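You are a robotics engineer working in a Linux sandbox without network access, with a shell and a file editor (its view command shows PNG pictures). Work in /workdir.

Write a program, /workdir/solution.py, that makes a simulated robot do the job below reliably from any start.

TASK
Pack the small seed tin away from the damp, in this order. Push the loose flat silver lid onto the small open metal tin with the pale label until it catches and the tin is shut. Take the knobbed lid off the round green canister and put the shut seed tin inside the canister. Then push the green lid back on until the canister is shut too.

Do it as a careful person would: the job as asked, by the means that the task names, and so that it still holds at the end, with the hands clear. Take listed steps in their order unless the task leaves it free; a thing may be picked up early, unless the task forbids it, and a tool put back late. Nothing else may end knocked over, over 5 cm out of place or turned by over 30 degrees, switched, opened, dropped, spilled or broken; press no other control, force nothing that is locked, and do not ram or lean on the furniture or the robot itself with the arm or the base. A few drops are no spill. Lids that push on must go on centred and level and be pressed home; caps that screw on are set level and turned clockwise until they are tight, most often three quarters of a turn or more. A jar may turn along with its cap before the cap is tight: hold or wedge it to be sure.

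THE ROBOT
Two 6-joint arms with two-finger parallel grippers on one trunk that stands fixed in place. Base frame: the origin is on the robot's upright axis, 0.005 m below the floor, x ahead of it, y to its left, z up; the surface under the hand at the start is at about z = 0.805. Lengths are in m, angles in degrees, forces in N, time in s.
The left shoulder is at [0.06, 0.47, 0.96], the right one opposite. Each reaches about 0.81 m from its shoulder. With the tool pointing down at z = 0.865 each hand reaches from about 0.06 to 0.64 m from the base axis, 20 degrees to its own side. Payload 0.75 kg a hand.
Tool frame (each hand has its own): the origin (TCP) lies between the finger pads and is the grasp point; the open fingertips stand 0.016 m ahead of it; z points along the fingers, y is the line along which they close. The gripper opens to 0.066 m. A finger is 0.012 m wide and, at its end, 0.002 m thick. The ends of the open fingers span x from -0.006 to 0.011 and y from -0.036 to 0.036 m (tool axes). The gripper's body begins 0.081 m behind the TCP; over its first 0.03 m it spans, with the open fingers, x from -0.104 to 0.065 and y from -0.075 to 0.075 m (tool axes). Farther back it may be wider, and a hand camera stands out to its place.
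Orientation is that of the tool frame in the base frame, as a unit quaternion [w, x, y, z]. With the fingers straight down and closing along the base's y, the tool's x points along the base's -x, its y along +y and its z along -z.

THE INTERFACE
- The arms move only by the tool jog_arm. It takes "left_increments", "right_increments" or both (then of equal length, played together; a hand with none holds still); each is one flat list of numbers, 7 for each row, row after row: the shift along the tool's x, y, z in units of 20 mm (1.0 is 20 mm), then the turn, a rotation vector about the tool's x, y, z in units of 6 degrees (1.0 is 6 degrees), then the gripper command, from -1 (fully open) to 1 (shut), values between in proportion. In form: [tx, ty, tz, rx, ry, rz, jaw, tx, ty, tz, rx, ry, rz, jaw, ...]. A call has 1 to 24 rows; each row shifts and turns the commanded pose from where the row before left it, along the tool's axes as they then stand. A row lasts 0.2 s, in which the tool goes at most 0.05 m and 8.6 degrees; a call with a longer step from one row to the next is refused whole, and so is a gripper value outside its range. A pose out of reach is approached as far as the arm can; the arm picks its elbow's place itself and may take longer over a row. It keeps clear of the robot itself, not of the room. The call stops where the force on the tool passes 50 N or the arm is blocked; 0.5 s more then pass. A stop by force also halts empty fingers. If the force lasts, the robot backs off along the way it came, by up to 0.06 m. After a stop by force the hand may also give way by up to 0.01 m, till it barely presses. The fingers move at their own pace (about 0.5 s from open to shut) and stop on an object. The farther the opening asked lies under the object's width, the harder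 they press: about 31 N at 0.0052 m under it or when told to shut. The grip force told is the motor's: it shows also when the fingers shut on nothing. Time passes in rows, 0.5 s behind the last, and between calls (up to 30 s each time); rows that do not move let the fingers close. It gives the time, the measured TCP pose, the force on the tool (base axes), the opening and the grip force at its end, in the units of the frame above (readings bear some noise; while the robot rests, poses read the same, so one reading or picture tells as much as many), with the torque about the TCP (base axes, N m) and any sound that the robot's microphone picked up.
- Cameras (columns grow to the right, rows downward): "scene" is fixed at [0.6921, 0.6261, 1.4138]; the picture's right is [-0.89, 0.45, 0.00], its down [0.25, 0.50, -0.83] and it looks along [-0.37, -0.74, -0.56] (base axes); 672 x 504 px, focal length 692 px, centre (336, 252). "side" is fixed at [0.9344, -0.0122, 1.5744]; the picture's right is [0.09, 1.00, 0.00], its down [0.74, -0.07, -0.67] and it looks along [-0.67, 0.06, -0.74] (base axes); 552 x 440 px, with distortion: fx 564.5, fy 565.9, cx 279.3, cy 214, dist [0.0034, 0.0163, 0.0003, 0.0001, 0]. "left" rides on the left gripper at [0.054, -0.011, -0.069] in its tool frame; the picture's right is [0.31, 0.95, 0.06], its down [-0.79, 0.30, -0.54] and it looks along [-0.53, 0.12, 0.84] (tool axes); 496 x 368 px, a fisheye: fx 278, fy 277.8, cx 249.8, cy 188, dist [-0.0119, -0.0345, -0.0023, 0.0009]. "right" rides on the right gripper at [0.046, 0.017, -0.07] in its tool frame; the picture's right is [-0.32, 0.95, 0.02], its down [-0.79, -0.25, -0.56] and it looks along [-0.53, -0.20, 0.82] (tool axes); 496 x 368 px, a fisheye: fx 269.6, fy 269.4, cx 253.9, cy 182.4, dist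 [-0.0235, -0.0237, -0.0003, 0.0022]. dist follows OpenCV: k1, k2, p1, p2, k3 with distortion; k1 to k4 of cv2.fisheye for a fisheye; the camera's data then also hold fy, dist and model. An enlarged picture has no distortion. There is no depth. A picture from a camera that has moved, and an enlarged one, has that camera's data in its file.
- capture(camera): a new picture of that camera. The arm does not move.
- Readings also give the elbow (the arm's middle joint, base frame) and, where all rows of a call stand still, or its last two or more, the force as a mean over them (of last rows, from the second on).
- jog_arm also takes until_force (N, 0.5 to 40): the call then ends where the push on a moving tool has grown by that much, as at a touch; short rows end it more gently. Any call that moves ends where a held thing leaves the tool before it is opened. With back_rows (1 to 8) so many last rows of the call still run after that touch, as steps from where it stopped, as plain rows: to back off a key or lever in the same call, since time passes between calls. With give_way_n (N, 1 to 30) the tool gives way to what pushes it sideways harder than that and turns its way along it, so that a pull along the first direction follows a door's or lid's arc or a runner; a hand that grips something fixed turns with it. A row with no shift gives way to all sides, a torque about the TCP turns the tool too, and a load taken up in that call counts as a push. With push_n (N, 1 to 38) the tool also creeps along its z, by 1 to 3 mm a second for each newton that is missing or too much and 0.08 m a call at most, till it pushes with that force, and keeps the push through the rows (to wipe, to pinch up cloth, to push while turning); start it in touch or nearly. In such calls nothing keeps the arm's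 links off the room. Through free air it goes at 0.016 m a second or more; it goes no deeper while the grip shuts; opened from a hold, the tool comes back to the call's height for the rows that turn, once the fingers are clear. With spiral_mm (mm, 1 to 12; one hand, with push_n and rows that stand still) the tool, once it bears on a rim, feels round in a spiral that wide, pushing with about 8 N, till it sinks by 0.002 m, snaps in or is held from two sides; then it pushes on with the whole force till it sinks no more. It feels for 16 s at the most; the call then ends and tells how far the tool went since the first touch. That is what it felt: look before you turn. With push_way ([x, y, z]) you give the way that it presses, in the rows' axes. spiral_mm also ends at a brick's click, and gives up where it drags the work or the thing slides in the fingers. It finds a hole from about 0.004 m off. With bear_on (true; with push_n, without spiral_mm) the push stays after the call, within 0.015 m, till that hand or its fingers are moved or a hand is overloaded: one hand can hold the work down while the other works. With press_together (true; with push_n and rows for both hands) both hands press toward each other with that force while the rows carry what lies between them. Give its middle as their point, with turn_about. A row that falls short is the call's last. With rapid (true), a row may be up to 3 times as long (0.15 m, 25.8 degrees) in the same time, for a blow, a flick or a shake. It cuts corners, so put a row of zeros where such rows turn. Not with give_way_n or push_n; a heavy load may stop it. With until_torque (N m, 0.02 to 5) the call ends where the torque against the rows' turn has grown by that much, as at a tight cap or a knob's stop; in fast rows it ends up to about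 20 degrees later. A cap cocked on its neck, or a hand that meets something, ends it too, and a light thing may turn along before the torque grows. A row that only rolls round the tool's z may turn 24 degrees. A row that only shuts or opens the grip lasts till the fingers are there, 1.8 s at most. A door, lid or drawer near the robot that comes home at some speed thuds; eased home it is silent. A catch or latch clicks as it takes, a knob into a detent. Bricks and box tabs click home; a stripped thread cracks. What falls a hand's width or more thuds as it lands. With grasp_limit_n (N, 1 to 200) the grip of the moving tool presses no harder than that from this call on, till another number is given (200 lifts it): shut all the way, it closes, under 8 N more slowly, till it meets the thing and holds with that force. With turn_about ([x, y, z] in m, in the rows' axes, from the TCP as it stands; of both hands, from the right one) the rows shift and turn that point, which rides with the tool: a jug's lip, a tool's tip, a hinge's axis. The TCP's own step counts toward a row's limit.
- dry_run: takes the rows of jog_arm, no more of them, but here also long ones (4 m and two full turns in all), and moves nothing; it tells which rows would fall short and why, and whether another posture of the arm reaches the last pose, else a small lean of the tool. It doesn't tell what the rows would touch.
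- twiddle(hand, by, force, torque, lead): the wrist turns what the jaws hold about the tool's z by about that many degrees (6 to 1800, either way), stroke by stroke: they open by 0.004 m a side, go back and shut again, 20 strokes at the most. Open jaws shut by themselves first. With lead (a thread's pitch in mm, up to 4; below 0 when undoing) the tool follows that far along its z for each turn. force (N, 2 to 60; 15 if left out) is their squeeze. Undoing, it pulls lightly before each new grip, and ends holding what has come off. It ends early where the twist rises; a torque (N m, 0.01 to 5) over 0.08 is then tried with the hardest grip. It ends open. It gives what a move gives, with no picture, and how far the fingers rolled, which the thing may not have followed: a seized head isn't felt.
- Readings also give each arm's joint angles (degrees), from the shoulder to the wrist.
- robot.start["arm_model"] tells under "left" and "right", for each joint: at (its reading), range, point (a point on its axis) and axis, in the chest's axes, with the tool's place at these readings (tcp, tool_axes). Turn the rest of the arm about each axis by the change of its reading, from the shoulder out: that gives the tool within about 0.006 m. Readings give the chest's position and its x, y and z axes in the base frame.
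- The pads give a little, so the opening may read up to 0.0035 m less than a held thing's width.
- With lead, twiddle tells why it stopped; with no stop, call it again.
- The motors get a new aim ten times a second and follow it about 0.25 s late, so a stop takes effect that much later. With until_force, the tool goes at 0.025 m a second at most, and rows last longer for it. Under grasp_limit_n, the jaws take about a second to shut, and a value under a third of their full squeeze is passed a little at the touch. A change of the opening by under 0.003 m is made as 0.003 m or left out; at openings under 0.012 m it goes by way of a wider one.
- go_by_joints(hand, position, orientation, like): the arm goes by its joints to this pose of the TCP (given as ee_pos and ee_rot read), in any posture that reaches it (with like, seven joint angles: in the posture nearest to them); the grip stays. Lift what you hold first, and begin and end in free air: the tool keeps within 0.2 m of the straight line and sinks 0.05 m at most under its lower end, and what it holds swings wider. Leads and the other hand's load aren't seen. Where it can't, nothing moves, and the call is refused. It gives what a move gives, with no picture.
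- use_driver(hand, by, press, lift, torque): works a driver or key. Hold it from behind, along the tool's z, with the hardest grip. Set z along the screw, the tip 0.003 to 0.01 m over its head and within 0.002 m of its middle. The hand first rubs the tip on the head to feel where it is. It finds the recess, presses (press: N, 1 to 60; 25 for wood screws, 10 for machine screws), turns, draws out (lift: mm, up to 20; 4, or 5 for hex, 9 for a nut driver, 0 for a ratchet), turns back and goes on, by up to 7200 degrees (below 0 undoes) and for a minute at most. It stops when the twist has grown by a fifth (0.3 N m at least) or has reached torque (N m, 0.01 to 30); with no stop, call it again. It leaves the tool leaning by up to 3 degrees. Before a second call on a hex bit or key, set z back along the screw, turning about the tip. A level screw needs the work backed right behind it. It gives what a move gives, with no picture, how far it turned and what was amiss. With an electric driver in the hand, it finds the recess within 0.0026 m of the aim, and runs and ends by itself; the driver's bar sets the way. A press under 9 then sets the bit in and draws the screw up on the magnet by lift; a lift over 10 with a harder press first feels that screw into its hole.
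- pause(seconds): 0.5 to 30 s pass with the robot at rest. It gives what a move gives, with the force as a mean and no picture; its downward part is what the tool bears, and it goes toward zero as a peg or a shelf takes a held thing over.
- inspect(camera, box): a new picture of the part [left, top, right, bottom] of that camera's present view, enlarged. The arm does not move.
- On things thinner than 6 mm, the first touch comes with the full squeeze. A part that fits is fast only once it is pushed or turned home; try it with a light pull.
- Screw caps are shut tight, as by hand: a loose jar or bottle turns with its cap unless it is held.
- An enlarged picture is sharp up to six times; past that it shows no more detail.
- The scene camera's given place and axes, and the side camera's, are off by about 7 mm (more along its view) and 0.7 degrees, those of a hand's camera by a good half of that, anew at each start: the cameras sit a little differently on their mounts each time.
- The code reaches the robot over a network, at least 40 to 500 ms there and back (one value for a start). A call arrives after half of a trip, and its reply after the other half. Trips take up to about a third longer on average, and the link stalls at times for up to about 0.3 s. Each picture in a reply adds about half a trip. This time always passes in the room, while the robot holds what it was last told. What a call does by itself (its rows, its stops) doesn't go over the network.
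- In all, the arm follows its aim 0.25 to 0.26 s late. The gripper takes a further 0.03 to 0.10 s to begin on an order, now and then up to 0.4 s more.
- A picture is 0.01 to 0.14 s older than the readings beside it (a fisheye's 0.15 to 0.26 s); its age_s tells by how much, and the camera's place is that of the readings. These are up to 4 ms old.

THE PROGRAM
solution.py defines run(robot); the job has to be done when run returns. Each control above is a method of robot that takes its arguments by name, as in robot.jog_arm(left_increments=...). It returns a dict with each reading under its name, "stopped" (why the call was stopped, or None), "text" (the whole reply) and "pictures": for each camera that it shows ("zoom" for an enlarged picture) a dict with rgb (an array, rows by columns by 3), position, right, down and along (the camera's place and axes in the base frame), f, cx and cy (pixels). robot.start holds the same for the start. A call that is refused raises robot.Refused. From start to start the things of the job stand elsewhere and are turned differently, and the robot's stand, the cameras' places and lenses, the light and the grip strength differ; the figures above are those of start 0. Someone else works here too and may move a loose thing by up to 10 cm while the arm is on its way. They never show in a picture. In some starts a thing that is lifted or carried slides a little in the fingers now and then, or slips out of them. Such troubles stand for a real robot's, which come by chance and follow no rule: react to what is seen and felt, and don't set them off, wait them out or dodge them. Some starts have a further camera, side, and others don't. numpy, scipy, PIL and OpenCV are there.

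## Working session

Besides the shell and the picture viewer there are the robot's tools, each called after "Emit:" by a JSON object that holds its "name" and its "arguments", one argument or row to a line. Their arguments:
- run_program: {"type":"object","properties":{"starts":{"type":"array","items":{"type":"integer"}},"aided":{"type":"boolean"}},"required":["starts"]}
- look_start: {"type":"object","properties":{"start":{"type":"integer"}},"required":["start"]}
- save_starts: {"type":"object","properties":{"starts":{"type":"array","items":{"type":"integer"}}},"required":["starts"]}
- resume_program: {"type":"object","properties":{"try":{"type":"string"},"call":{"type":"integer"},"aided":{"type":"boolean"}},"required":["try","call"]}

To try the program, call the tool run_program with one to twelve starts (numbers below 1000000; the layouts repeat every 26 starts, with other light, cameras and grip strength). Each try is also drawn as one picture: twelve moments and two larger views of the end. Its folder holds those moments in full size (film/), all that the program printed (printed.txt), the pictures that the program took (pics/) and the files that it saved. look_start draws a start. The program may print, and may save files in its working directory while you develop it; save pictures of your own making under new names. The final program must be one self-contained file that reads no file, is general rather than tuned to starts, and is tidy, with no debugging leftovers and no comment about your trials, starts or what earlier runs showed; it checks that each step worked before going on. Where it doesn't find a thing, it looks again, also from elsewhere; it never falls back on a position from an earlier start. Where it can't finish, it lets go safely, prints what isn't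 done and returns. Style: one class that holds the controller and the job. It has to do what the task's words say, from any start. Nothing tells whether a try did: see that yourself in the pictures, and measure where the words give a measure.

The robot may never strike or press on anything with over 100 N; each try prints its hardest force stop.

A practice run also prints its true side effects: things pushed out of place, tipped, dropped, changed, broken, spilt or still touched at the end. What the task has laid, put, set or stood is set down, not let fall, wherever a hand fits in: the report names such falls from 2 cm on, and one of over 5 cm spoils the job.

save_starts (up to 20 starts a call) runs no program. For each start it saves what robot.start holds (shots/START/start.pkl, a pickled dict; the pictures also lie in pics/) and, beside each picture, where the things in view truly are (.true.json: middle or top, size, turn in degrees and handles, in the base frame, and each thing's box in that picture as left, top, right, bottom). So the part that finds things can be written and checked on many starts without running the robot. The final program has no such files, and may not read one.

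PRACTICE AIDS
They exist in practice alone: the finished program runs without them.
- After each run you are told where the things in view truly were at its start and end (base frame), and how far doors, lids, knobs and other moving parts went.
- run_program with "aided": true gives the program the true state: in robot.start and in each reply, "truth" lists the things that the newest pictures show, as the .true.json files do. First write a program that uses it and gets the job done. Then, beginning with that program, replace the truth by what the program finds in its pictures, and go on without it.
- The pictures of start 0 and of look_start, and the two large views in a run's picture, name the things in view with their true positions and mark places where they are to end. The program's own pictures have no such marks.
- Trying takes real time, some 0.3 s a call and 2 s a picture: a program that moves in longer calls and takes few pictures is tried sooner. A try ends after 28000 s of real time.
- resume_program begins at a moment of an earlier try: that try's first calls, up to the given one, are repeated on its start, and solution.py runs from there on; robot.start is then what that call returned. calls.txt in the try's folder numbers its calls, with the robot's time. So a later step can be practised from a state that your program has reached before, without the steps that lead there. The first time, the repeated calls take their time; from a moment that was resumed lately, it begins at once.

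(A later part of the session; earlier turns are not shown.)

```bash
cd /workdir && ls dev runs | head -100 && wc -l dev/main.py && sed -n 1,420p dev/main.py
```

```text
dev:
dbg.py
e1.py
e10.py
e2.py
e3.py
e4.py
e5.py
e6.py
e7.py
e8.py
e9.py
f1.py
f2.py
g1.py
kin.py
lib0.py
lib1.py
lib2.py
lib3.py
lib4.py
m_left.png
m_right.png
m_scene.png
m_side.png
main.py
mk.sh
mm.py
mont.py
res.py
t1.py
t2.py
t3.py
tab.py
top.py
v.png
vis0.py
vis1.py
wrap.py

runs:
003_start0
004_start0
005_start4
005_start8
006_start4
007_start25
008_start19
009_start19
010_start4
011_start17
012_start17
013_start17
014_start17
015_start17
016_start17
016_start3
017_start0
017_start1
017_start19
017_start2
017_start25
017_start5
017_start6
017_start9
959 dev/main.py
"""Shuts the seed tin, stands it in the green canister and shuts the canister.

Every thing of the job is round, so each is found by matching its rings and walls to the edges in a
picture: roughly in all cameras, then closely by the hand that is about to touch it. A lid goes on
tilted, hooks the wall with its low side and is levelled while it pushes, which centres it; it is
then pressed home with the fingertips until it snaps. A thing's place is the middle of its foot.
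"""
from types import SimpleNamespace as Record

import cv2
import numpy as np
from scipy.spatial.transform import Rotation

UP = np.array([0.0, 0.0, 1.0])


# ---------------------------------------------------------------- geometry

def length(vectors):
    return np.linalg.norm(vectors, axis=-1)


def unit(vectors):
    return vectors / length(vectors)[..., None]


def apart(a, b):
    """Level distance between places."""
    return length((a - b)[..., :2])


def turn(rotvec):
    return Rotation.from_rotvec(rotvec).as_matrix()


def rotvec_of(axes):
    return Rotation.from_matrix(axes).as_rotvec()


def turn_between(a, b):
    axis = np.cross(a, b)
    return turn(axis * np.arctan2(length(axis), a @ b) / (length(axis) + 1e-12))


def grid(half_sizes, step):
    ranges = [np.arange(-round(half / step), round(half / step) + 1) * step for half in half_sizes]
    return np.stack(np.meshgrid(*ranges, indexing="ij"), -1).reshape(-1, 3)


def cylinder_points(radius, low, high):
    angles = np.linspace(0, 2 * np.pi, 24, endpoint=False)
    return np.array([[radius * np.cos(a), radius * np.sin(a), z] for z in (low, high) for a in angles])


# ---------------------------------------------------------------- the things

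# How the colour changes from the inside of an edge to its outside.
CUES = {"any": (0, 0, 0), "dark": (1 / 3, 1 / 3, 1 / 3), "green": (0.6, -1, 0.4), "wood": (-1, 0.5, 0.5)}


def ring(radius, height, side="all", cue="any", bevel=0.0, weight=1.0):
    return Record(kind="ring", radius=radius, height=height, side=side, cue=CUES[cue], bevel=bevel, weight=weight)


def wall(radius, low, high, cue="any", weight=1.0):
    return Record(kind="wall", radius=radius, low=low, high=high, cue=CUES[cue], weight=weight)


def tin_edges(top):
    return [wall(0.027, 0.004, top - 0.004, weight=0.6), ring(0.027, 0.0005, "near", weight=0.6)]


def tin_lid_edges(foot):
    return [ring(0.0282, foot + 0.012, "far", bevel=0.001), ring(0.0287, foot + 0.0127, "near", weight=0.5),
            ring(0.0295, foot, "near", weight=0.7)]


def can_edges(top):
    return [wall(0.048, 0.005, top - 0.005, "green"), ring(0.046, 0.002, "near", "green", bevel=0.002)]


def can_lid_edges(foot, skirt_cue, skirt_weight):
    return [ring(0.0445, foot + 0.014, "far", "green", bevel=0.006), wall(0.0505, foot + 0.002, foot + 0.014, "green"),
            ring(0.0505, foot, "near", skirt_cue, weight=skirt_weight),
            ring(0.0055, foot + 0.039, cue="wood", bevel=0.0055)]


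# grip is the height at which the pads take the thing, width what they then read; covers are discs
# (radius, height) that hide the edges below them; depth is how far a lid goes down over the rim.
OPEN_TIN = Record(radius=0.027, height=0.058, grip=0.046, width=0.053, covers=[],
                  edges=tin_edges(0.058) + [ring(0.026, 0.058, cue="dark")])
SHUT_TIN = Record(radius=0.0295, height=0.0615, grip=0.058, width=0.058, covers=[(0.0295, 0.0485)],
                  edges=tin_edges(0.0485) + tin_lid_edges(0.0485))
TIN_LID = Record(radius=0.0295, height=0.013, grip=0.01, width=0.058, depth=0.0085, covers=[],
                 edges=tin_lid_edges(0.0))
OPEN_CAN = Record(radius=0.048, height=0.09, floor=0.004, covers=[],
                  edges=can_edges(0.09) + [ring(0.047, 0.09, cue="dark")])
SHUT_CAN = Record(radius=0.0505, height=0.12, grip=0.112, width=0.019, covers=[(0.0505, 0.076), (0.01, 0.113)],
                  edges=can_edges(0.076) + can_lid_edges(0.076, "any", 0.3))
CAN_LID = Record(radius=0.0505, height=0.044, grip=0.036, width=0.019, depth=0.013,
                 covers=[(0.0505, 0.0), (0.01, 0.037)], edges=can_lid_edges(0.0, "green", 1.0))

# The part of the bench top that is searched, at about the height given for it.
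BENCH_STEP, BENCH_SHAPE = 0.004, (121, 221)
BENCH = np.array([0.52, 0.0, 0.8]) + grid([0.24, 0.44, 0], BENCH_STEP)


# ---------------------------------------------------------------- pictures

def make_view(picture):
    u, _, vt = np.linalg.svd(np.array([picture["right"], picture["down"], picture["along"]], float).T)
    image = cv2.GaussianBlur(np.asarray(picture["rgb"], np.float32), (0, 0), 0.9)
    return Record(image=image, clear=np.pad(np.ones(np.array(image.shape[:2]) - 8, np.uint8), 4),
                  eye=np.array(picture["position"], float), axes=u @ vt,
                  focal=np.array([picture["f"], picture.get("fy", picture["f"])], float),
                  centre=np.array([picture["cx"], picture["cy"]], float) - 0.5,
                  dist=np.array(picture.get("dist", []), float), fisheye=picture.get("model") == "fisheye")


def project(view, points):
    local, k = (points - view.eye) @ view.axes, view.dist
    if view.fisheye:
        off_axis = length(local[..., :2]) + 1e-12
        angle = np.arctan2(off_axis, local[..., 2])
        scale = np.polyval([k[3], k[2], k[1], k[0], 1], np.minimum(angle * angle, 1.7))
        plane = local[..., :2] * (angle * scale / off_axis)[..., None]
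    else:
        plane = local[..., :2] / np.maximum(local[..., 2:], 1e-3)
        if len(k):
            plane = plane * np.polyval([k[4], k[1], k[0], 1], np.minimum((plane * plane).sum(-1, keepdims=True), 1))
    return plane * view.focal + view.centre


def sample(image, pixels):
    flat = np.clip(pixels, -9, 9999).astype(np.float32).reshape(-1, pixels.shape[-2], 2)
    parts = [cv2.remap(image, flat[i:i + 30000], None, cv2.INTER_LINEAR) for i in range(0, len(flat), 30000)]
    return np.concatenate(parts).reshape(pixels.shape[:-1] + image.shape[2:])


def hide(view, points):
    """Leaves the hull of these points out of all matching in the view."""
    hull = cv2.convexHull(np.clip(project(view, points), -9999, 9999).round().astype(np.int32))
    cv2.fillPoly(view.clear, [hull], 0)
    cv2.polylines(view.clear, [hull], True, 0, 9)


def hide_thing(view, shape, place, up=UP):
    points = [cylinder_points(edge.radius + edge.bevel + 0.001, edge.height, edge.height + edge.bevel)
              for edge in shape.edges if edge.kind == "ring"]
    hide(view, place + np.concatenate(points) @ turn_between(UP, up).T)


def outline(shape, eye, spacing):
    """Points, tangents, colour cues and weights (0 if hidden) of a shape's edges, seen from eye in its frame."""
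    far, high = length(eye[..., None, :2]) + 1e-9, eye[..., 2:]
    bearing = np.arctan2(eye[..., 1:2], eye[..., :1])
    points, tangents, cues, weights = [], [], [], []
    for edge in shape.edges:
        if edge.kind == "ring":
            count = max(12, int(2 * np.pi * (edge.radius + edge.bevel) / spacing))
            around = np.linspace(0, 2 * np.pi, count, endpoint=False)
            out, above = far * np.cos(around) - edge.radius, high - edge.height
            slope = np.arctan2(above, out) - np.arccos(np.minimum(edge.bevel / np.hypot(out, above), 1))
            radius, height = edge.radius + edge.bevel * np.cos(slope), edge.height + edge.bevel * np.sin(slope)
            angle = bearing + around
            tangent = np.stack([-np.sin(angle), np.cos(angle), 0 * angle], -1)
            visible = {"all": out < np.inf, "near": out > edge.bevel, "far": out <= edge.bevel}[edge.side]
        else:
            count = max(2, int((edge.high - edge.low) / spacing))
            sign = np.repeat([1.0, -1.0], count)
            angle = bearing + sign * np.arccos(np.minimum(edge.radius / far, 1))
            radius, height = edge.radius, np.tile(np.linspace(edge.low, edge.high, count), 2) + 0 * angle
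            tangent = np.stack([0 * angle, 0 * angle, sign + 0 * angle], -1)
            visible = far + 0 * angle > 1.1 * edge.radius
        point = np.stack([radius * np.cos(angle), radius * np.sin(angle), height], -1)
        for cover_radius, cover_height in shape.covers:
            share = (cover_height - height) / (high - height)
            cut = point[..., :2] + share[..., None] * (eye[..., None, :2] - point[..., :2])
            visible = visible & ((cover_height - height < 0.003) | (length(cut) > cover_radius))
        points.append(point)
        tangents.append(tangent)
        weights.append(edge.weight * visible)
        cues += [edge.cue] * angle.shape[-1]
    return np.concatenate(points, -2), np.concatenate(tangents, -2), np.float32(cues), np.concatenate(weights, -1)


def trace(view, points, tangents):
    """Pixels of edge points, and the outward normals of the edges there."""
    pixels = project(view, points)
    along = project(view, points + 1e-4 * tangents) - pixels + 1e-12
    return pixels, unit(np.stack([-along[..., 1], along[..., 0]], -1))


def strength(step, cues):
    """Size of colour steps, as far as they go the way of their cues."""
    size = np.sqrt((step * step).mean(-1))
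    return np.where(cues.any(-1), np.minimum(size, 3 * np.maximum((step * cues).sum(-1), 0)), size)


def find_edges(view, pixels, normals, cues, reach):
    """Offset and strength of the likeliest edge within reach along each normal."""
    steps = np.arange(-reach - 2, reach + 2.01, 0.5)
    line = pixels[:, None] + normals[:, None] * steps[:, None]
    side = 1.5 * normals[:, None, ::-1] * [1, -1]
    profile = sum(sample(view.image, line + sign * side) for sign in (-1, 0, 1)) / 3
    power = strength(profile[:, 2:] - profile[:, :-2], cues[:, None])
    before, here, after, steps = power[:, :-2], power[:, 1:-1], power[:, 2:], steps[2:-2]
    peaks = (here >= before) & (here > after) & (here > 1.5) & (sample(view.clear, line[:, 2:-2]) > 0)
    best = (peaks * np.sqrt(here) * np.exp(-1.5 * (steps / reach) ** 2)).argmax(1)
    at = np.arange(len(pixels)), best
    bend = np.minimum(before[at] - 2 * here[at] + after[at], -1e-6)
    return (steps[best] + 0.25 * (before[at] - after[at]) / bend) * peaks[at], here[at] * peaks[at]


def edge_motion(view, points, normals, moves):
    """How many pixels each edge point goes along its normal for a unit of each move."""
    pixels = project(view, points)
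    return np.stack([((project(view, points + 1e-5 * move) - pixels) * normals).sum(1) / 1e-5 for move in moves], 1)


def score(view, shape, places, up, slack, least_share=0.7):
    """How well (0 to 1) the shape's edges show at each place; slack is how far off they may lie."""
    frame = turn_between(UP, up)
    points, tangents, cues, weights = outline(shape, (view.eye - places) @ frame, 0.002 + 2.4 * slack)
    pixels, normals = trace(view, points @ frame.T + places[:, None], tangents @ frame.T)
    gap = max(1.2, slack * view.focal[0] / length(places.mean(0) - view.eye))
    image = cv2.GaussianBlur(view.image, (0, 0), gap / 2)
    across = strength(sample(image, pixels + gap * normals) - sample(image, pixels - gap * normals), cues)
    side = gap * normals[..., ::-1] * [1, -1]
    along = strength(sample(image, pixels + side) - sample(image, pixels - side), 0 * cues)
    match = np.maximum(across - 2 * along, 0) / (across + 10)
    seen = sample(view.clear, pixels) * weights
    return (match * seen).sum(-1) / np.maximum(seen.sum(-1), least_share * weights.sum(-1))


def search(view, shape, guess, up, half_sizes, least_share=0.7):
    """The best place for the shape in a box about the guess, and its score."""
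    places = guess + grid(half_sizes, 0.003)
    best = places[score(view, shape, places, up, 0.002, least_share).argmax()]
    places = best + grid(np.minimum(half_sizes, 0.004), 0.001)
    scores = score(view, shape, places, up, 0.0008, least_share)
    return places[scores.argmax()], scores.max()


def candidates(view, shape):
    """The few places on the bench where the shape may stand, with their scores."""
    places = BENCH[sample(view.clear, project(view, BENCH + shape.height / 2 * UP)) > 0]
    if not len(places):
        return []
    scores, found = score(view, shape, places, UP, 0.0025), []
    for _ in range(4):
        best = places[scores.argmax()]
        scores[apart(places, best) < 0.03] = -1
        ray = unit(best - view.eye)
        near = np.concatenate([best + depth * ray + grid([0.003, 0.003, 0], 0.001)
                               for depth in np.linspace(-0.03, 0.03, 9)])
        found.append((best, score(view, shape, near, UP, 0.001).max()))
    return found


def fit(view, shape, place, up):
    """Refines a thing's place and axis on the view's edges; also gives the share of its edges that were found."""
    prior_up = up
    stiffness = 1 / np.array([0.02] * 3 + [np.radians(1.5 if shape is TIN_LID else 3.0)] * 2) ** 2
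    for reach in 0.002 * np.repeat([1, 0.7, 0.5, 0.35, 0.25], [4, 2, 2, 2, 2]):
        frame = turn_between(UP, up)
        points, tangents, cues, weights = outline(shape, (view.eye - place) @ frame, 0.0015)
        points, tangents = points @ frame.T, tangents @ frame.T
        pixels, normals = trace(view, points + place, tangents)
        weights = weights * sample(view.clear, pixels)
        span = max(2.0, reach * view.focal[0] / length(points.mean(0) + place - view.eye))
        offsets, power = find_edges(view, pixels, normals, cues, span)
        moves = [*np.eye(3), np.cross(frame[:, 0], points), np.cross(frame[:, 1], points)]
        rows = edge_motion(view, points + place, normals, moves)
        pull = stiffness * np.r_[0, 0, 0, (np.cross(up, prior_up) @ frame)[:2]]
        misfit = offsets * 2.5 / span
        for _ in range(4):
            trust = weights * power / (power + 4) / (1 + misfit ** 2) ** 2
            change = np.linalg.solve((rows.T * trust) @ rows + np.diag(stiffness), rows.T @ (trust * offsets) + pull)
            misfit = (offsets - rows @ change) * 2.5 / span
        place, up = place + change[:3], turn(frame[:, :2] @ change[3:]) @ up
    return place, up, weights[(np.abs(misfit) < 1) & (power > 0)].sum() / (weights.sum() + 1e-9)


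def bare_bench(view, middle):
    """Which points of BENCH show in the view with the colour that the bench has round this middle."""
    pixels = project(view, BENCH)
    colours, seen = sample(view.image, pixels) + 5, sample(view.clear, pixels) > 0
    near = seen & (apart(BENCH, middle) < 0.13)
    if near.sum() < 500:
        return np.zeros(len(BENCH), bool)
    ratio = np.log(colours / np.percentile(colours[near], 60, axis=0))
    return seen & (np.abs(ratio.mean(1)) < 0.22) & (np.ptp(ratio, axis=1) < 0.1)


# ---------------------------------------------------------------- the hand (tool frame)

FULL_OPENING = 0.066
PAD = np.array([0.003, 0.0, 0.009])
TIP = np.array([0.003, 0.0, 0.0158])
TIP_HALF_WIDTH = 0.005
# Straight edges and hull of the open finger on the +y side.
FINGER_EDGES = 0.001 * np.array([[[6.6, 33.24, 15.8], [-0.1, 33.24, 15.8]],
                                 [[-2.25, 33.42, 13.95], [-7.09, 34.75, 0.4]],
                                 [[-7.64, 34.9, -1.14], [-12.59, 36.25, -15.0]],
                                 [[11.38, 42.29, 0.0], [8.48, 36.47, 13.9]],
                                 [[14.42, 48.76, -15.0], [11.38, 42.29, 0.0]]])
FINGER_HULL = 0.001 * np.array([[8.1, 33.24, 15.8], [-1.6, 33.24, 15.8], [-12.6, 36.3, -15], [-25, 39.6, -50],
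                                [0, 50, -55], [22, 66, -50], [14.4, 48.8, -15], [11.4, 42.3, 0], [8.1, 35.7, 15.8]])
# Balls (x, y, z, radius) that enclose the open fingers, the gripper's body and the camera.
HAND_BALLS = 0.001 * np.array([[x, side * y, z, radius] for side in (1, -1) for x, y, z, radius in (
    (3, 35, 9, 7), (2, 38, -4, 10), (1, 42, -20, 14), (0, 48, -45, 22), (0, 55, -75, 25), (54, 10, -82, 20))])


def fit_mount(view):
    """The shift of a hand camera (view in the tool frame) that makes the open fingers match, and how well."""
    points = np.linspace(FINGER_EDGES[:, 0], FINGER_EDGES[:, 1], 10).reshape(-1, 3)
    tangents = np.tile(unit(FINGER_EDGES[:, 1] - FINGER_EDGES[:, 0]), (10, 1))
    points, tangents = np.vstack([points, points * [1, -1, 1]]), np.vstack([tangents, tangents * [-1, 1, -1]])
    shifts = (grid([0.011, 0.011, 0.009], 0.001) * [1, 1, 2]) @ view.axes.T
    pixels, normals = trace(view, points - shifts[:, None], tangents)
    grey = np.minimum(view.image.mean(2), 140)
    contrast = sum(sample(grey, pixels + gap * normals) - sample(grey, pixels - gap * normals) for gap in (3, 8))
    shift = shifts[contrast.mean(1).argmax()]
    for reach in (8, 5, 3, 3):
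        pixels, normals = trace(view, points - shift, tangents)
        offsets, power = find_edges(view, pixels, normals, np.tile(CUES["dark"], (len(points), 1)), reach)
        rows = edge_motion(view, points - shift, normals, -np.eye(3))
        trust = (power > 8) / (1 + (2 * offsets / reach) ** 2)
        shift = shift + np.linalg.lstsq(rows * trust[:, None], offsets * trust, rcond=None)[0]
    return shift, np.mean((power > 8) & (np.abs(offsets) < 1))


def tool_axes(heading, lean):
    """Fingers down, then leaning toward the heading; they close along a level line."""
    return turn(heading * UP) @ turn([0, np.pi - lean, 0])


def outward(axes):
    """The heading of such axes as a level unit vector."""
    return unit(np.cross(axes[:, 1], UP))


# ---------------------------------------------------------------- the arm

JOINTS = [0, 1, 3, 4, 5, 6]
WRIST_TO_TCP, WRIST_REACH = 0.2, 0.585
STIFFNESS = np.array([43, 265, 227, 10.4, 37, 10.4])  # N m for each radian that a joint trails its aim
# How far the aim runs ahead of a joint while its angle falls or rises; refined as the arm moves.
FALLING_LEAD = np.radians([-0.12, -1.9, -0.2, -0.45, -0.3, -0.05])
RISING_LEAD = np.radians([0.12, 0.4, 0.5, -0.3, 0.05, 0.15])
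PITCH_JOINTS = np.array([False, True, True, False, True, False])


def read_pose(reading, name):
    w, x, y, z = reading[name + "_ee_rot"]
    return np.array(reading[name + "_ee_pos"], float), Rotation.from_quat([x, y, z, w]).as_matrix()


def make_arm(start, name):
    model, chest = start["arm_model"][name], start["chest position"][2] * UP
    points = np.array(model["point"])[JOINTS] + chest
    return Record(name=name, side=np.sign(points[1, 1]), shoulder=points[1], points=points,
                  joint_axes=unit(np.array(model["axis"])[JOINTS]), at=np.radians(model["at"])[JOINTS],
                  tcp=np.array(model["tcp"]) + chest, tool=turn(rotvec_of(np.array(model["tool_axes"]).T)),
                  aim=read_pose(start, name), aim_unsure=np.ones(6, bool), opening=FULL_OPENING,
                  falling_lead=FALLING_LEAD, rising_lead=RISING_LEAD, skew=np.eye(3), camera=None, load=None)


def forward(arm, angles):
    """Position, axes and Jacobian of the tool at these joint angles."""
    rotation, shift, axes, points = np.eye(3), np.zeros(3), [], []
    for axis, point, step in zip(arm.joint_axes, arm.points, turn(arm.joint_axes * (angles - arm.at)[:, None])):
        axes.append(rotation @ axis)
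        points.append(rotation @ point + shift)
        shift, rotation = shift + rotation @ (point - step @ point), rotation @ step
    position = rotation @ arm.tcp + shift
    return position, rotation @ arm.tool, np.hstack([np.cross(axes, position - points), axes]).T


def inverse(arm, position, axes, angles):
    for _ in range(15):
        here, here_axes, jacobian = forward(arm, angles)
        error = np.r_[position - here, rotvec_of(axes @ here_axes.T)]
        if np.abs(error).max() < 1e-6:
            break
        step = np.linalg.solve(jacobian.T @ jacobian + 1e-6 * np.eye(6), jacobian.T @ error)
        angles = angles + np.clip(step, -0.3, 0.3)
    return angles


def stretch(arm, position, axes):
    """From the shoulder to the wrist."""
    return position - WRIST_TO_TCP * axes[:, 2] - arm.shoulder


def within_reach(arm, position, axes):
    """The position, drawn level toward the shoulder as far as the arm needs."""
    x, y, z = stretch(arm, position, axes)
    room = np.sqrt(max((WRIST_REACH + 0.012) ** 2 - z * z, 0))
    return position - max(1 - room / np.hypot(x, y), 0) * np.array([x, y, 0])


def bearing_from(arm, place):
    return np.arctan2(*(place - arm.shoulder)[1::-1])


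def rows_between(start, end, opening):
    """Rows of jog_arm from one commanded pose to the next."""
    shift, rotvec = end[0] - start[0], rotvec_of(start[1].T @ end[1])
    count = int(max(length(shift) / 0.048, np.degrees(length(rotvec)) / 8.4)) + 1
    return [[*(shift @ start[1] @ turn(rotvec * i / count) / count / 0.02), *(np.degrees(rotvec) / count / 6),
             1 - 2 * opening / FULL_OPENING] for i in range(count)]


def eased(start, end, step):
    """Poses along a straight way that begins and ends gently."""
    shift, rotvec = end[0] - start[0], rotvec_of(start[1].T @ end[1])
    count = int(1.5 * max(length(shift) / step, np.degrees(length(rotvec)) / 5)) + 2
    shares = np.linspace(0, 1, count + 1)[1:]
```

```bash
cd /workdir && cat dev/wrap.py dev/mk.sh
```

```text
# ======== development logging ========
import pickle, traceback, time
np.set_printoptions(precision=4, suppress=True, linewidth=200)
D = Record(T={}, log=[], ims=[], n=0, last=None, fit=None, job=None)
NAMES = {"silver lid": "tin lid", "green lid": "lid", "seed tin": "marigold seed tin", "canister": "storage tin"}
def mm(v, d=1): return str(np.round(np.asarray(v) * 1000, d).tolist()).replace(' ', '')
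def tfoot(n):
    t = D.T.get(NAMES.get(n, n))
    return None if t is None else np.array(t['centre'][:2] + [t['foot_top_z'][0]])
def say(*a):
    with open('trace.txt', 'a') as f: print(f"[{D.n} {D.job.reading['time_s']:.0f}s]", *a, file=f)
def snap(view, shape, place, up, text):
    F = turn_between(UP, up); P, T, c, w = outline(shape, (view.eye - place) @ F, 0.005); U = project(view, P[w > 0] @ F.T + place)
    im = np.clip(view.image, 0, 255).astype(np.uint8)[:, :, ::-1].copy(); im[view.clear == 0, 0] = 130
    k = 300 / max(im.shape[:2]); im = cv2.resize(im, None, fx=k, fy=k, interpolation=cv2.INTER_AREA)
    for u in U: cv2.circle(im, tuple(int(np.clip(a * 16, -1e6, 1e6)) for a in (u + .5) * k - .5), 12, (0, 0, 255), -1, cv2.LINE_AA, 4)
    out = np.zeros((300, 300, 3), np.uint8); out[:im.shape[0], :im.shape[1]] = im[:300, :300]
    text = f"{D.n} {text}"; cv2.putText(out, text, (3, 13), 0, 0.45, (255, 255, 255), 3); cv2.putText(out, text, (3, 13), 0, 0.45, (200, 0, 0), 1); D.ims.append(out)
def shname(shape): return [k for k, v in globals().items() if v is shape and k.isupper()][0]
def keep(view, shape, args):
    D.log.append(('view', dict(n=D.n, eye=view.eye, axes=view.axes, clear=np.packbits(view.clear), shape=shname(shape), args=args)))
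_search, _fit = search, fit
def search(view, shape, *a, **k):
    r = _search(view, shape, *a, **k); D.last = (view, shape, r); keep(view, shape, (a, k)); return r
def fit(view, shape, place, up, *a, **k):
    r = _fit(view, shape, place, up, *a, **k); D.fit = r; snap(view, shape, r[0], r[1], f"{D.last[2][1]:.2f} {r[2]:.2f}"); return r
def after(name, fn=None, before=None):
    old = getattr(SeedTinPacker, name, None)
    if old is None: return
    def new(self, *a, **k):
        if before: before(self, *a, **k)
        r = 'FAIL'
        try:
            r = old(self, *a, **k); return r
        finally:
            try:
                if fn: fn(self, r, *a, **k)
            except Exception: say('log error', name, traceback.format_exc()[-300:])
    setattr(SeedTinPacker, name, new)
def failed(r): return isinstance(r, str) and r == 'FAIL'
def on_call(s, r, control, **k):
    D.n += 1
    if failed(r): return say('REFUSED', control)
    t = r.get('truth')
    if t:
        for th in (t['things'] if isinstance(t, dict) else t): D.T[th['name']] = th
    D.log.append((control, dict(r, n=D.n, args=k)))
    if r.get('heard') or r['stopped']: say('  !!', r.get('heard'), r['stopped'])
after('call', on_call)
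def on_sight(s, r, arm, thing, *a, **k):
    t = tfoot(thing.name)
    say(' sight', arm.name[0], thing.name, 'FAIL' if failed(r) else mm(thing.place), f"m{D.last[2][1]:.2f} s{D.fit[2]:.2f} up", np.round(np.degrees(D.fit[1][:2]), 1), 'skew', np.round(np.degrees(rotvec_of(arm.skew)), 1), '' if t is None else 'err ' + mm(thing.place - t))
after('sight', on_sight)
def rel(a, b):
    A, B = tfoot(a), tfoot(b)
    return '' if A is None or B is None else f"rel {mm(A - B, 0)} tilts {D.T[NAMES[a]]['tilt']} {D.T[NAMES[b]]['tilt']}"
def on_load(s, r, arm, *a, **k):
    L = arm.load; n = L.thing.name
    say(' load', n, 'FAIL' if failed(r) else '', 'grip at', mm(L.place + L.thing.shape.grip * L.up), 'up', np.round(np.degrees(L.up[:2]), 1), f"s{D.fit[2]:.2f} w{s.reading[arm.name + '_grip_width']}", rel(n, 'seed tin' if n == 'silver lid' else 'canister'))
after('sight_load', on_load)
def on_peek(s, r, arm, base, place, *a, **k):
    v, sh, (p, m) = D.last; snap(v, sh, p, UP, f"peek {m:.2f}"); say(' peek', f"{m:.2f}", mm(p - place), 'NONE' if r is None else '')
after('peek', on_peek)
TR = []
after('nudge', lambda s, r, arm, p, R: TR.append((s.pose(arm)[0], s.reading[arm.name + '_contact_force'][2])))
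after('lower', lambda s, r, arm, p, R, **k: say(' lower', ' '.join(f"{mm(q - p)[1:-1]}|{f:.0f}" for q, f in (TR if len(TR) < 9 else TR[:2] + TR[-6:])), len(TR)), lambda s, arm, *a, **k: (TR.clear(), TR.append((s.pose(arm)[0], 0))))
def on_follow(s, r, arm, poses, *a, **k):
    if len(poses) > 1:
        e = s.pose(arm)[0] - poses[-1][0]
        if length(e) > 0.004 or D.hook: say('   follow', arm.name[0], len(poses), mm(e))
D.hook = False
def on_drive(s, r, arm, aims, *a, **k):
    D.log.append(('drive', dict(n=D.n, arm=arm.name, aims=np.array(aims), q0=D.q0, q=s.angles(arm), aim=arm.aim, leads=(arm.falling_lead, arm.rising_lead), load=arm.load and arm.load.thing.name, by=traceback.extract_stack()[-3].name)))
after('drive', on_drive, lambda s, arm, *a, **k: setattr(D, 'q0', s.angles(arm)))
after('follow', on_follow)
after('hook_on', lambda s, r, *a, **k: (setattr(D, 'hook', False), say(' HOOK', r)), lambda *a, **k: setattr(D, 'hook', True))
def on_survey(s, r, *a):
    say('survey', *[f"{t.name} {None if t.place is None else mm(t.place, 0)}" + ('' if t.place is None or tfoot(t.name) is None else ' err ' + mm(t.place - tfoot(t.name), 0)) for t in s.things if t.loose], 'cams', [(round(float(a.camera.match), 2), mm(a.camera.eye - a.camera.given_eye)) for a in s.arms])
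after('survey', on_survey)
def on_spot(s, r, thing, arms):
    im = cv2.cvtColor(np.uint8(s.bare).reshape(BENCH_SHAPE) * 200, cv2.COLOR_GRAY2BGR)
    for p, rad, c in [(t.place, t.shape.radius, (255, 0, 0)) for t in s.others()] + [(r, thing.shape.radius, (0, 0, 255))]:
        cv2.circle(im, tuple(int(v) for v in ((p - BENCH[0]) / BENCH_STEP)[1::-1]), int(rad / BENCH_STEP), c, 1)
    out = np.zeros((300, 300, 3), np.uint8); out[:121, :221] = im[::-1, ::-1]; D.ims.append(out); say(' spot', thing.name, mm(r, 0))
after('free_spot', on_spot)
after('choose_axes', lambda s, r, arm, st, lo, *a, **k: len(lo) < 4 and say(' axes', arm.name[0], 'lean', round(np.degrees(np.arccos(-r[0][2, 2]))), 'swing', [round(np.degrees(np.arctan2(*outward(R)[1::-1]) - bearing_from(arm, x[0]))) for R, x in zip(r, st)]))
for _n in ('put_lid_on', 'press_home', 'open_canister', 'stow_tin', 'free_hands', 'set_down', 'grasp'):
    after(_n, None, lambda s, *a, _n=_n, **k: say(_n.upper(), *[x.name for x in a if hasattr(x, 'name')]))
_print = print
def print(*a, **k):
    if 'file' not in k: say('>>>', *a); a = (f"[{D.n}]",) + a
    _print(*a, **k)
def run(robot):
    D.job = job = SeedTinPacker(robot); D.log.append(('start', robot.start)); t0 = time.process_time()
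    try: job.run()
    finally:
        say('cpu', round(time.process_time() - t0), 'leads', *[np.round(np.degrees(x), 2) for a in job.arms for x in (a.falling_lead, a.rising_lead)])
        pickle.dump(D.log, open('log.pkl', 'wb')); ims = D.ims + [np.zeros((300, 300, 3), np.uint8)] * (-len(D.ims) % 7)
        for i in range(0, len(ims), 42): cv2.imwrite(f'fits{i // 42}.jpg', np.vstack([np.hstack(ims[j:j + 7]) for j in range(i, min(i + 42, len(ims)), 7)]))
#!/bin/sh
cd /workdir/dev && sed "s/^MOST_SETBACKS = .*/MOST_SETBACKS = ${1:-5}/" main.py | cat - wrap.py > ../solution.py && python3 -c "import sys; sys.path.insert(0,'/workdir'); import solution"
```

```bash
cd /workdir && sed -n 420,700p dev/main.py
```

```text
    shares = np.linspace(0, 1, count + 1)[1:]
    return [(start[0] + shift * share, start[1] @ turn(rotvec * share)) for share in shares ** 2 * (3 - 2 * shares)]


# ---------------------------------------------------------------- the job

# Where the left hand waits, then other places that it looks from; mirrored for the right hand.
LOOKOUTS = np.array([[0.26, 0.25, 1.08], [0.34, 0.1, 1.06], [0.36, 0.3, 1.08]])
CLEAR_HEIGHT = 0.16  # of the TCP over the bench: the fingertips pass over every thing of the job
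EASY_RANGE = 0.655  # from the shoulder: a hand works on the tin without leaning much
# The way of a lid onto a rim, in mm: outward from the middle, above the rim, dip of its near edge; then rows.
HOOK_PATH = [((-7, 18, 9), 0), ((-6, 3.5, 8.5), 6), ((4, 2, 7.5), 9), ((7, -1, 4.5), 6), ((10, -4, 1), 6),
             ((10, -7, 0), 2)]
PRESS_FORCES = (6, 11, 16, 21, 26, 31, 36)
MOST_SETBACKS = 14


class SeedTinPacker:
    """Drives both arms through the job. A step that goes wrong raises RuntimeError and is begun again."""

    def __init__(self, robot):
        self.robot = robot
        self.reading = robot.start
        self.arms = [make_arm(robot.start, name) for name in ("left", "right")]
        self.fixed_cameras = [name for name in ("scene", "side") if name in robot.start["pictures"]]
        self.tin_lid = Record(name="silver lid", shape=TIN_LID, place=None, loose=True, misses=[])
        self.can_lid = Record(name="green lid", shape=CAN_LID, place=None, loose=False, misses=[])
        self.tin = Record(name="seed tin", shape=OPEN_TIN, place=None, loose=True, misses=[],
                          lid=self.tin_lid, open_shape=OPEN_TIN, shut_shape=SHUT_TIN, caught=False)
        self.can = Record(name="canister", shape=SHUT_CAN, place=None, loose=True, misses=[],
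                          lid=self.can_lid, open_shape=OPEN_CAN, shut_shape=SHUT_CAN, caught=True)
        self.things = [self.can, self.can_lid, self.tin, self.tin_lid]
        self.listening_to = None
        self.bare = np.zeros(len(BENCH), bool)
        self.bench_front = None

    # ------------------------------------------------------------ readings

    def call(self, control, **arguments):
        try:
            reply = getattr(self.robot, control)(**arguments)
        except self.robot.Refused as refusal:
            raise RuntimeError(f"{control} was refused: {refusal}") from refusal
        if "left_ee_pos" in reply:
            self.reading = reply
        heard = str(reply.get("heard", ""))
        if self.listening_to and ("snap" in heard or "pop" in heard):
            self.listening_to.caught = heard.rfind("snap") > heard.rfind("pop")
        return reply

    def pose(self, arm):
        """The tool's pose, with its axes corrected by what its camera has shown."""
        position, axes = read_pose(self.reading, arm.name)
        return position, axes @ arm.skew

    def angles(self, arm):
        rough = np.radians(self.reading[arm.name + "_joint angles"])[JOINTS]
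        return inverse(arm, *read_pose(self.reading, arm.name), rough)

    def lead(self, arm):
        """How far each joint's aim lies ahead of it."""
        angles = self.angles(arm)
        return inverse(arm, *arm.aim, angles) - angles

    def holds(self, arm, shape):
        return abs(self.reading[arm.name + "_grip_width"] - shape.width) < 0.0045

    # ------------------------------------------------------------ moving

    def drive(self, arm, aims, rests=1):
        """Sends the arm through these aims for its joints, and checks that it went and kept its load."""
        steps, last = [], arm.aim
        for pose in [forward(arm, angles)[:2] for angles in aims] + [None] * rests:
            pose = pose or last
            steps += [(row, pose) for row in rows_between(last, pose, arm.opening)]
            last = pose
        for first in range(0, len(steps), 24):
            rows, poses = zip(*steps[first:first + 24])
            stopped = self.call("jog_arm", **{arm.name + "_increments": np.ravel(rows).tolist()})["stopped"]
            arm.aim = poses[-1]
            if stopped:
                arm.aim = forward(arm, self.angles(arm) + (arm.falling_lead + arm.rising_lead) / 2)[:2]
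                arm.aim_unsure[:] = True
            if arm.load and not self.holds(arm, arm.load.thing.shape):
                thing, arm.load = arm.load.thing, None
                raise RuntimeError(f"the {thing.name} is no longer between the fingers")
            if stopped:
                raise RuntimeError(f"the {arm.name} arm was stopped: {stopped}")

    def follow(self, arm, poses):
        """Goes through the poses, one a row, each joint's aim leading by what its friction takes."""
        angles, aims, run = self.angles(arm), [], np.zeros(6)
        lead = np.clip(self.lead(arm), arm.falling_lead, arm.rising_lead)
        for position, axes in poses:
            axes = axes @ arm.skew.T
            change = inverse(arm, within_reach(arm, position, axes), axes, angles) - angles
            angles, run = angles + change, np.where(change * run < 0, 0, run) + change
            lead = np.clip(lead + 12 * change, arm.falling_lead, arm.rising_lead)
            aims.append(angles + lead)
        self.drive(arm, aims)
        telling = np.abs(run) > 0.015
        short = np.where(telling, angles - self.angles(arm), 0)
        arm.aim = forward(arm, aims[-1] - short * arm.aim_unsure)[:2]
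        lesson = 0.3 * np.clip(short, -0.01, 0.01) * ~arm.aim_unsure
        arm.rising_lead = arm.rising_lead + lesson * (run > 0)
        arm.falling_lead = np.minimum(arm.falling_lead + lesson * (run < 0), arm.rising_lead - 0.002)
        arm.aim_unsure &= ~telling

    def glide(self, arm, *corners, step=0.025):
        corners = [self.pose(arm), *corners]
        self.follow(arm, [pose for start, end in zip(corners, corners[1:]) for pose in eased(start, end, step)])

    def rise(self, arm, height):
        position, axes = self.pose(arm)
        self.glide(arm, (position + height * UP, axes), step=0.008)

    def travel(self, arm, position, axes, level=0.0):
        """Up, across at this level or higher, and down to the pose."""
        here, here_axes = self.pose(arm)
        level = max(level, here[2], position[2])
        self.glide(arm, (np.r_[here[:2], level], here_axes), (np.r_[position[:2], level], axes), (position, axes))

    def nudge(self, arm, position, axes):
        """One small corrected step toward a pose close by; against something, the push adds up."""
        angles, lead, (here, here_axes) = self.angles(arm), self.lead(arm), self.pose(arm)
        jacobian = forward(arm, angles)[2]
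        weighted = jacobian.T / np.array([0.0004, 0.0004, 0.0007, 0.015, 0.015, 0.03]) ** 2
        error = np.r_[position - here, rotvec_of(axes @ here_axes.T)]
        change = np.linalg.solve(weighted @ jacobian + 400 * np.eye(6), weighted @ error)
        if -0.009 < change[1] < 0:  # the shoulder sticks too much to be turned back by so little
            change = np.linalg.solve(weighted @ jacobian + np.diag([400, 1e8, 400, 400, 400, 400]), weighted @ error)
        slack = arm.rising_lead - arm.falling_lead
        lead = np.where(PITCH_JOINTS & (change > 0.001), np.maximum(lead, arm.rising_lead - 0.2 * slack), lead)
        lead = np.where(PITCH_JOINTS & (change < -0.001), np.minimum(lead, arm.falling_lead + 0.2 * slack), lead)
        self.drive(arm, [angles + lead + 0.85 * change])

    def lower(self, arm, position, axes, beyond=0.0):
        """Steps down to the position, or this far beyond, until something bears; gives the height left over it."""
        lowest, stalls = position[2] - beyond, 0
        for _ in range(30):
            height = self.pose(arm)[0][2]
            if height < lowest + 0.0008 or stalls == 2:
                break
            self.nudge(arm, np.r_[position[:2], max(height - 0.003, lowest - 0.0005)], axes)
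            pushing = self.lead(arm)[1] > arm.rising_lead[1]
            stalls = stalls + 1 if pushing and height - self.pose(arm)[0][2] < 0.0007 else 0
        return self.pose(arm)[0][2] - position[2]

    def set_fingers(self, arm, opening):
        """Stops pushing, then moves the fingers."""
        self.follow(arm, [self.pose(arm)])
        arm.opening, arm.load = opening, None
        self.drive(arm, [], rests=3)

    def park(self, arm, lookout=0):
        position = LOOKOUTS[lookout] * [1, arm.side, 1]
        if length(self.pose(arm)[0] - position) > 0.02:
            self.travel(arm, position, tool_axes(-0.35 * arm.side, 0))

    # ------------------------------------------------------------ planning

    def nearer_arm(self, thing):
        if thing.place is None:
            raise RuntimeError(f"the {thing.name} shows in no camera")
        return min(self.arms, key=lambda arm: apart(arm.shoulder, thing.place))

    def others(self, *left_out):
        return [thing for thing in self.things
                if thing.loose and thing.place is not None and all(thing is not other for other in left_out)]

    def choose_axes(self, arm, stations, left_out):
        """Tool axes of one lean for stations (lowest TCP, rise over it), within reach and clear of the things."""
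        def cost(axes, position, rise):
            total = 3000 * max(length(stretch(arm, position + rise * UP, axes @ arm.skew.T)) - WRIST_REACH, 0)
            balls = position + HAND_BALLS[:, :3] @ axes.T
            for thing in self.others(*left_out):
                gaps = np.maximum(apart(balls, thing.place) - thing.shape.radius,
                                  balls[:, 2] - thing.place[2] - thing.shape.height + 0.012) - HAND_BALLS[:, 3]
                total += 1500 * max(0.025 - gaps.min(), 0)
            return total

        plans = []
        for lean in range(0, 61, 3):
            total, chosen = lean, []
            for position, rise in stations:
                options = []
                for swing in range(-90, 91, 15):
                    axes = tool_axes(bearing_from(arm, position) + np.radians(swing), np.radians(lean))
                    options.append((cost(axes, position, rise) + abs(swing) / 6, axes))
                least, axes = min(options, key=lambda option: option[0])
                total += least
                chosen.append(axes)
            plans.append((total, chosen))
        return min(plans, key=lambda plan: plan[0])[1]

    def free_spot(self, thing, arms):
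        """A bare place on the bench near the thing, clear of the others and handy for these arms."""
        size = 2 * round((thing.shape.radius + 0.04) / BENCH_STEP) + 1
        bare = cv2.blur(np.float32(self.bare).reshape(BENCH_SHAPE), (size, size), borderType=cv2.BORDER_CONSTANT)
        cost = 6 * (1 - bare.ravel()) + apart(BENCH, thing.place) / 0.15
        cost += np.maximum(self.bench_front - BENCH[:, 0], 0) / 0.012
        for arm in arms:
            cost += np.maximum(np.abs(apart(BENCH, arm.shoulder) - 0.48) - 0.09, 0) ** 2 / 0.05 ** 2
        for other in self.others(thing):
            cost += np.maximum(other.shape.radius + thing.shape.radius + 0.06 - apart(BENCH, other.place), 0) / 0.005
        return np.r_[BENCH[cost.argmin(), :2], thing.place[2]]

    # ------------------------------------------------------------ seeing

    def hand_view(self, arm, picture):
        """The view of a hand camera's picture with the fingers hidden, and the tool's pose when it was taken."""
        view = make_view(picture)
        axes = view.axes @ arm.camera.axes.T
        position = view.eye - axes @ arm.camera.given_eye
        axes = axes @ arm.skew
        view.eye, view.axes = position + axes @ arm.camera.eye, axes @ arm.camera.axes
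        finger = FINGER_HULL - [0, (FULL_OPENING - self.reading[arm.name + "_grip_width"]) / 2, 0]
        for side in (1, -1):
            hide(view, position + finger * [1, side, 1] @ axes.T)
        return view, position, axes

    def look_round(self, arm):
        """A whole picture of the open hand's camera; its fingers show how the camera sits on its bracket."""
        picture = self.call("capture", camera=arm.name)["pictures"][arm.name]
        if not arm.camera or arm.camera.match < 0.85:
            position, axes = read_pose(self.reading, arm.name)
            camera = make_view(picture)
            camera.eye, camera.axes = (camera.eye - position) @ axes, axes.T @ camera.axes
            shift, camera.match = fit_mount(camera)
            camera.given_eye, camera.eye = camera.eye, camera.eye + shift
            if not arm.camera or camera.match > arm.camera.match:
                arm.camera = camera
        return self.hand_view(arm, picture)[0]

    def look_closely(self, arm, shape, place, margin):
        """Like hand_view, of an enlarged picture of a thing and this much round it."""
        position, axes = self.pose(arm)
        points = place + cylinder_points(shape.radius + margin, -0.005, shape.height + 0.005)
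        pixels = np.clip(project(arm.camera, (points - position) @ axes), 0, arm.camera.clear.shape[::-1])
        box = [int(value) for value in (*pixels.min(0), *pixels.max(0))]
        return self.hand_view(arm, self.call("inspect", camera=arm.name, box=box)["pictures"]["zoom"])

    def survey(self, lookout):
        """Finds about where every loose thing stands, by the votes of all cameras."""
        views = []
        for arm in self.arms:
            self.park(arm)
        for arm in self.arms:
            self.park(arm, lookout)
            views.append((self.look_round(arm), 0.5))
            self.park(arm)
        views += [(make_view(self.call("capture", camera=name)["pictures"][name]), 1.0) for name in self.fixed_cameras]
        for thing in filter(lambda thing: thing.loose, self.things):
            votes = [Record(view=view, place=place, trust=trust, weight=trust * (match - 0.25))
                     for view, trust in views for place, match in candidates(view, thing.shape) if match > 0.25]
            best, thing.place = 0, None
            for vote in votes:
                agreeing = [other for other in votes if apart(other.place, vote.place) < 0.03 / other.trust]
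                total = vote.weight + sum(other.weight for other in agreeing)
                total *= 0.4 ** sum(apart(miss, vote.place) < 0.03 for miss in thing.misses)
                if total > best:
                    best, thing.place, backers = total, vote.place, agreeing
            for vote in backers if best else []:
                hide_thing(vote.view, thing.shape, vote.place)
        places = np.array([thing.place for thing in self.others()])
        if len(places):
            self.bare |= np.any([bare_bench(view, places.mean(0)) for view, _ in views], axis=0)
            self.bench_front = self.bench_front or places[:, 0].min() - 0.02

    def sight(self, arm, thing, spread=0.009):
        """Measures a standing thing with the hand's camera. As it is upright, it also shows the hand's tilt."""
        view, position, axes = self.look_closely(arm, thing.shape, thing.place, spread + 0.005)
        place, match = search(view, thing.shape, thing.place, UP, [spread, spread, min(spread, 0.024)])
        place, up, support = fit(view, thing.shape, place, UP)
        if match < 0.2 or support < 0.4 or up[2] < 0.98:
            thing.misses.append(thing.place)
            raise RuntimeError(f"the {thing.name} does not show where it was")
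        correction = turn_between(up, UP)
        arm.skew = arm.skew @ axes.T @ correction @ axes
        thing.place = position + correction @ (place - position)
        return thing.place
```

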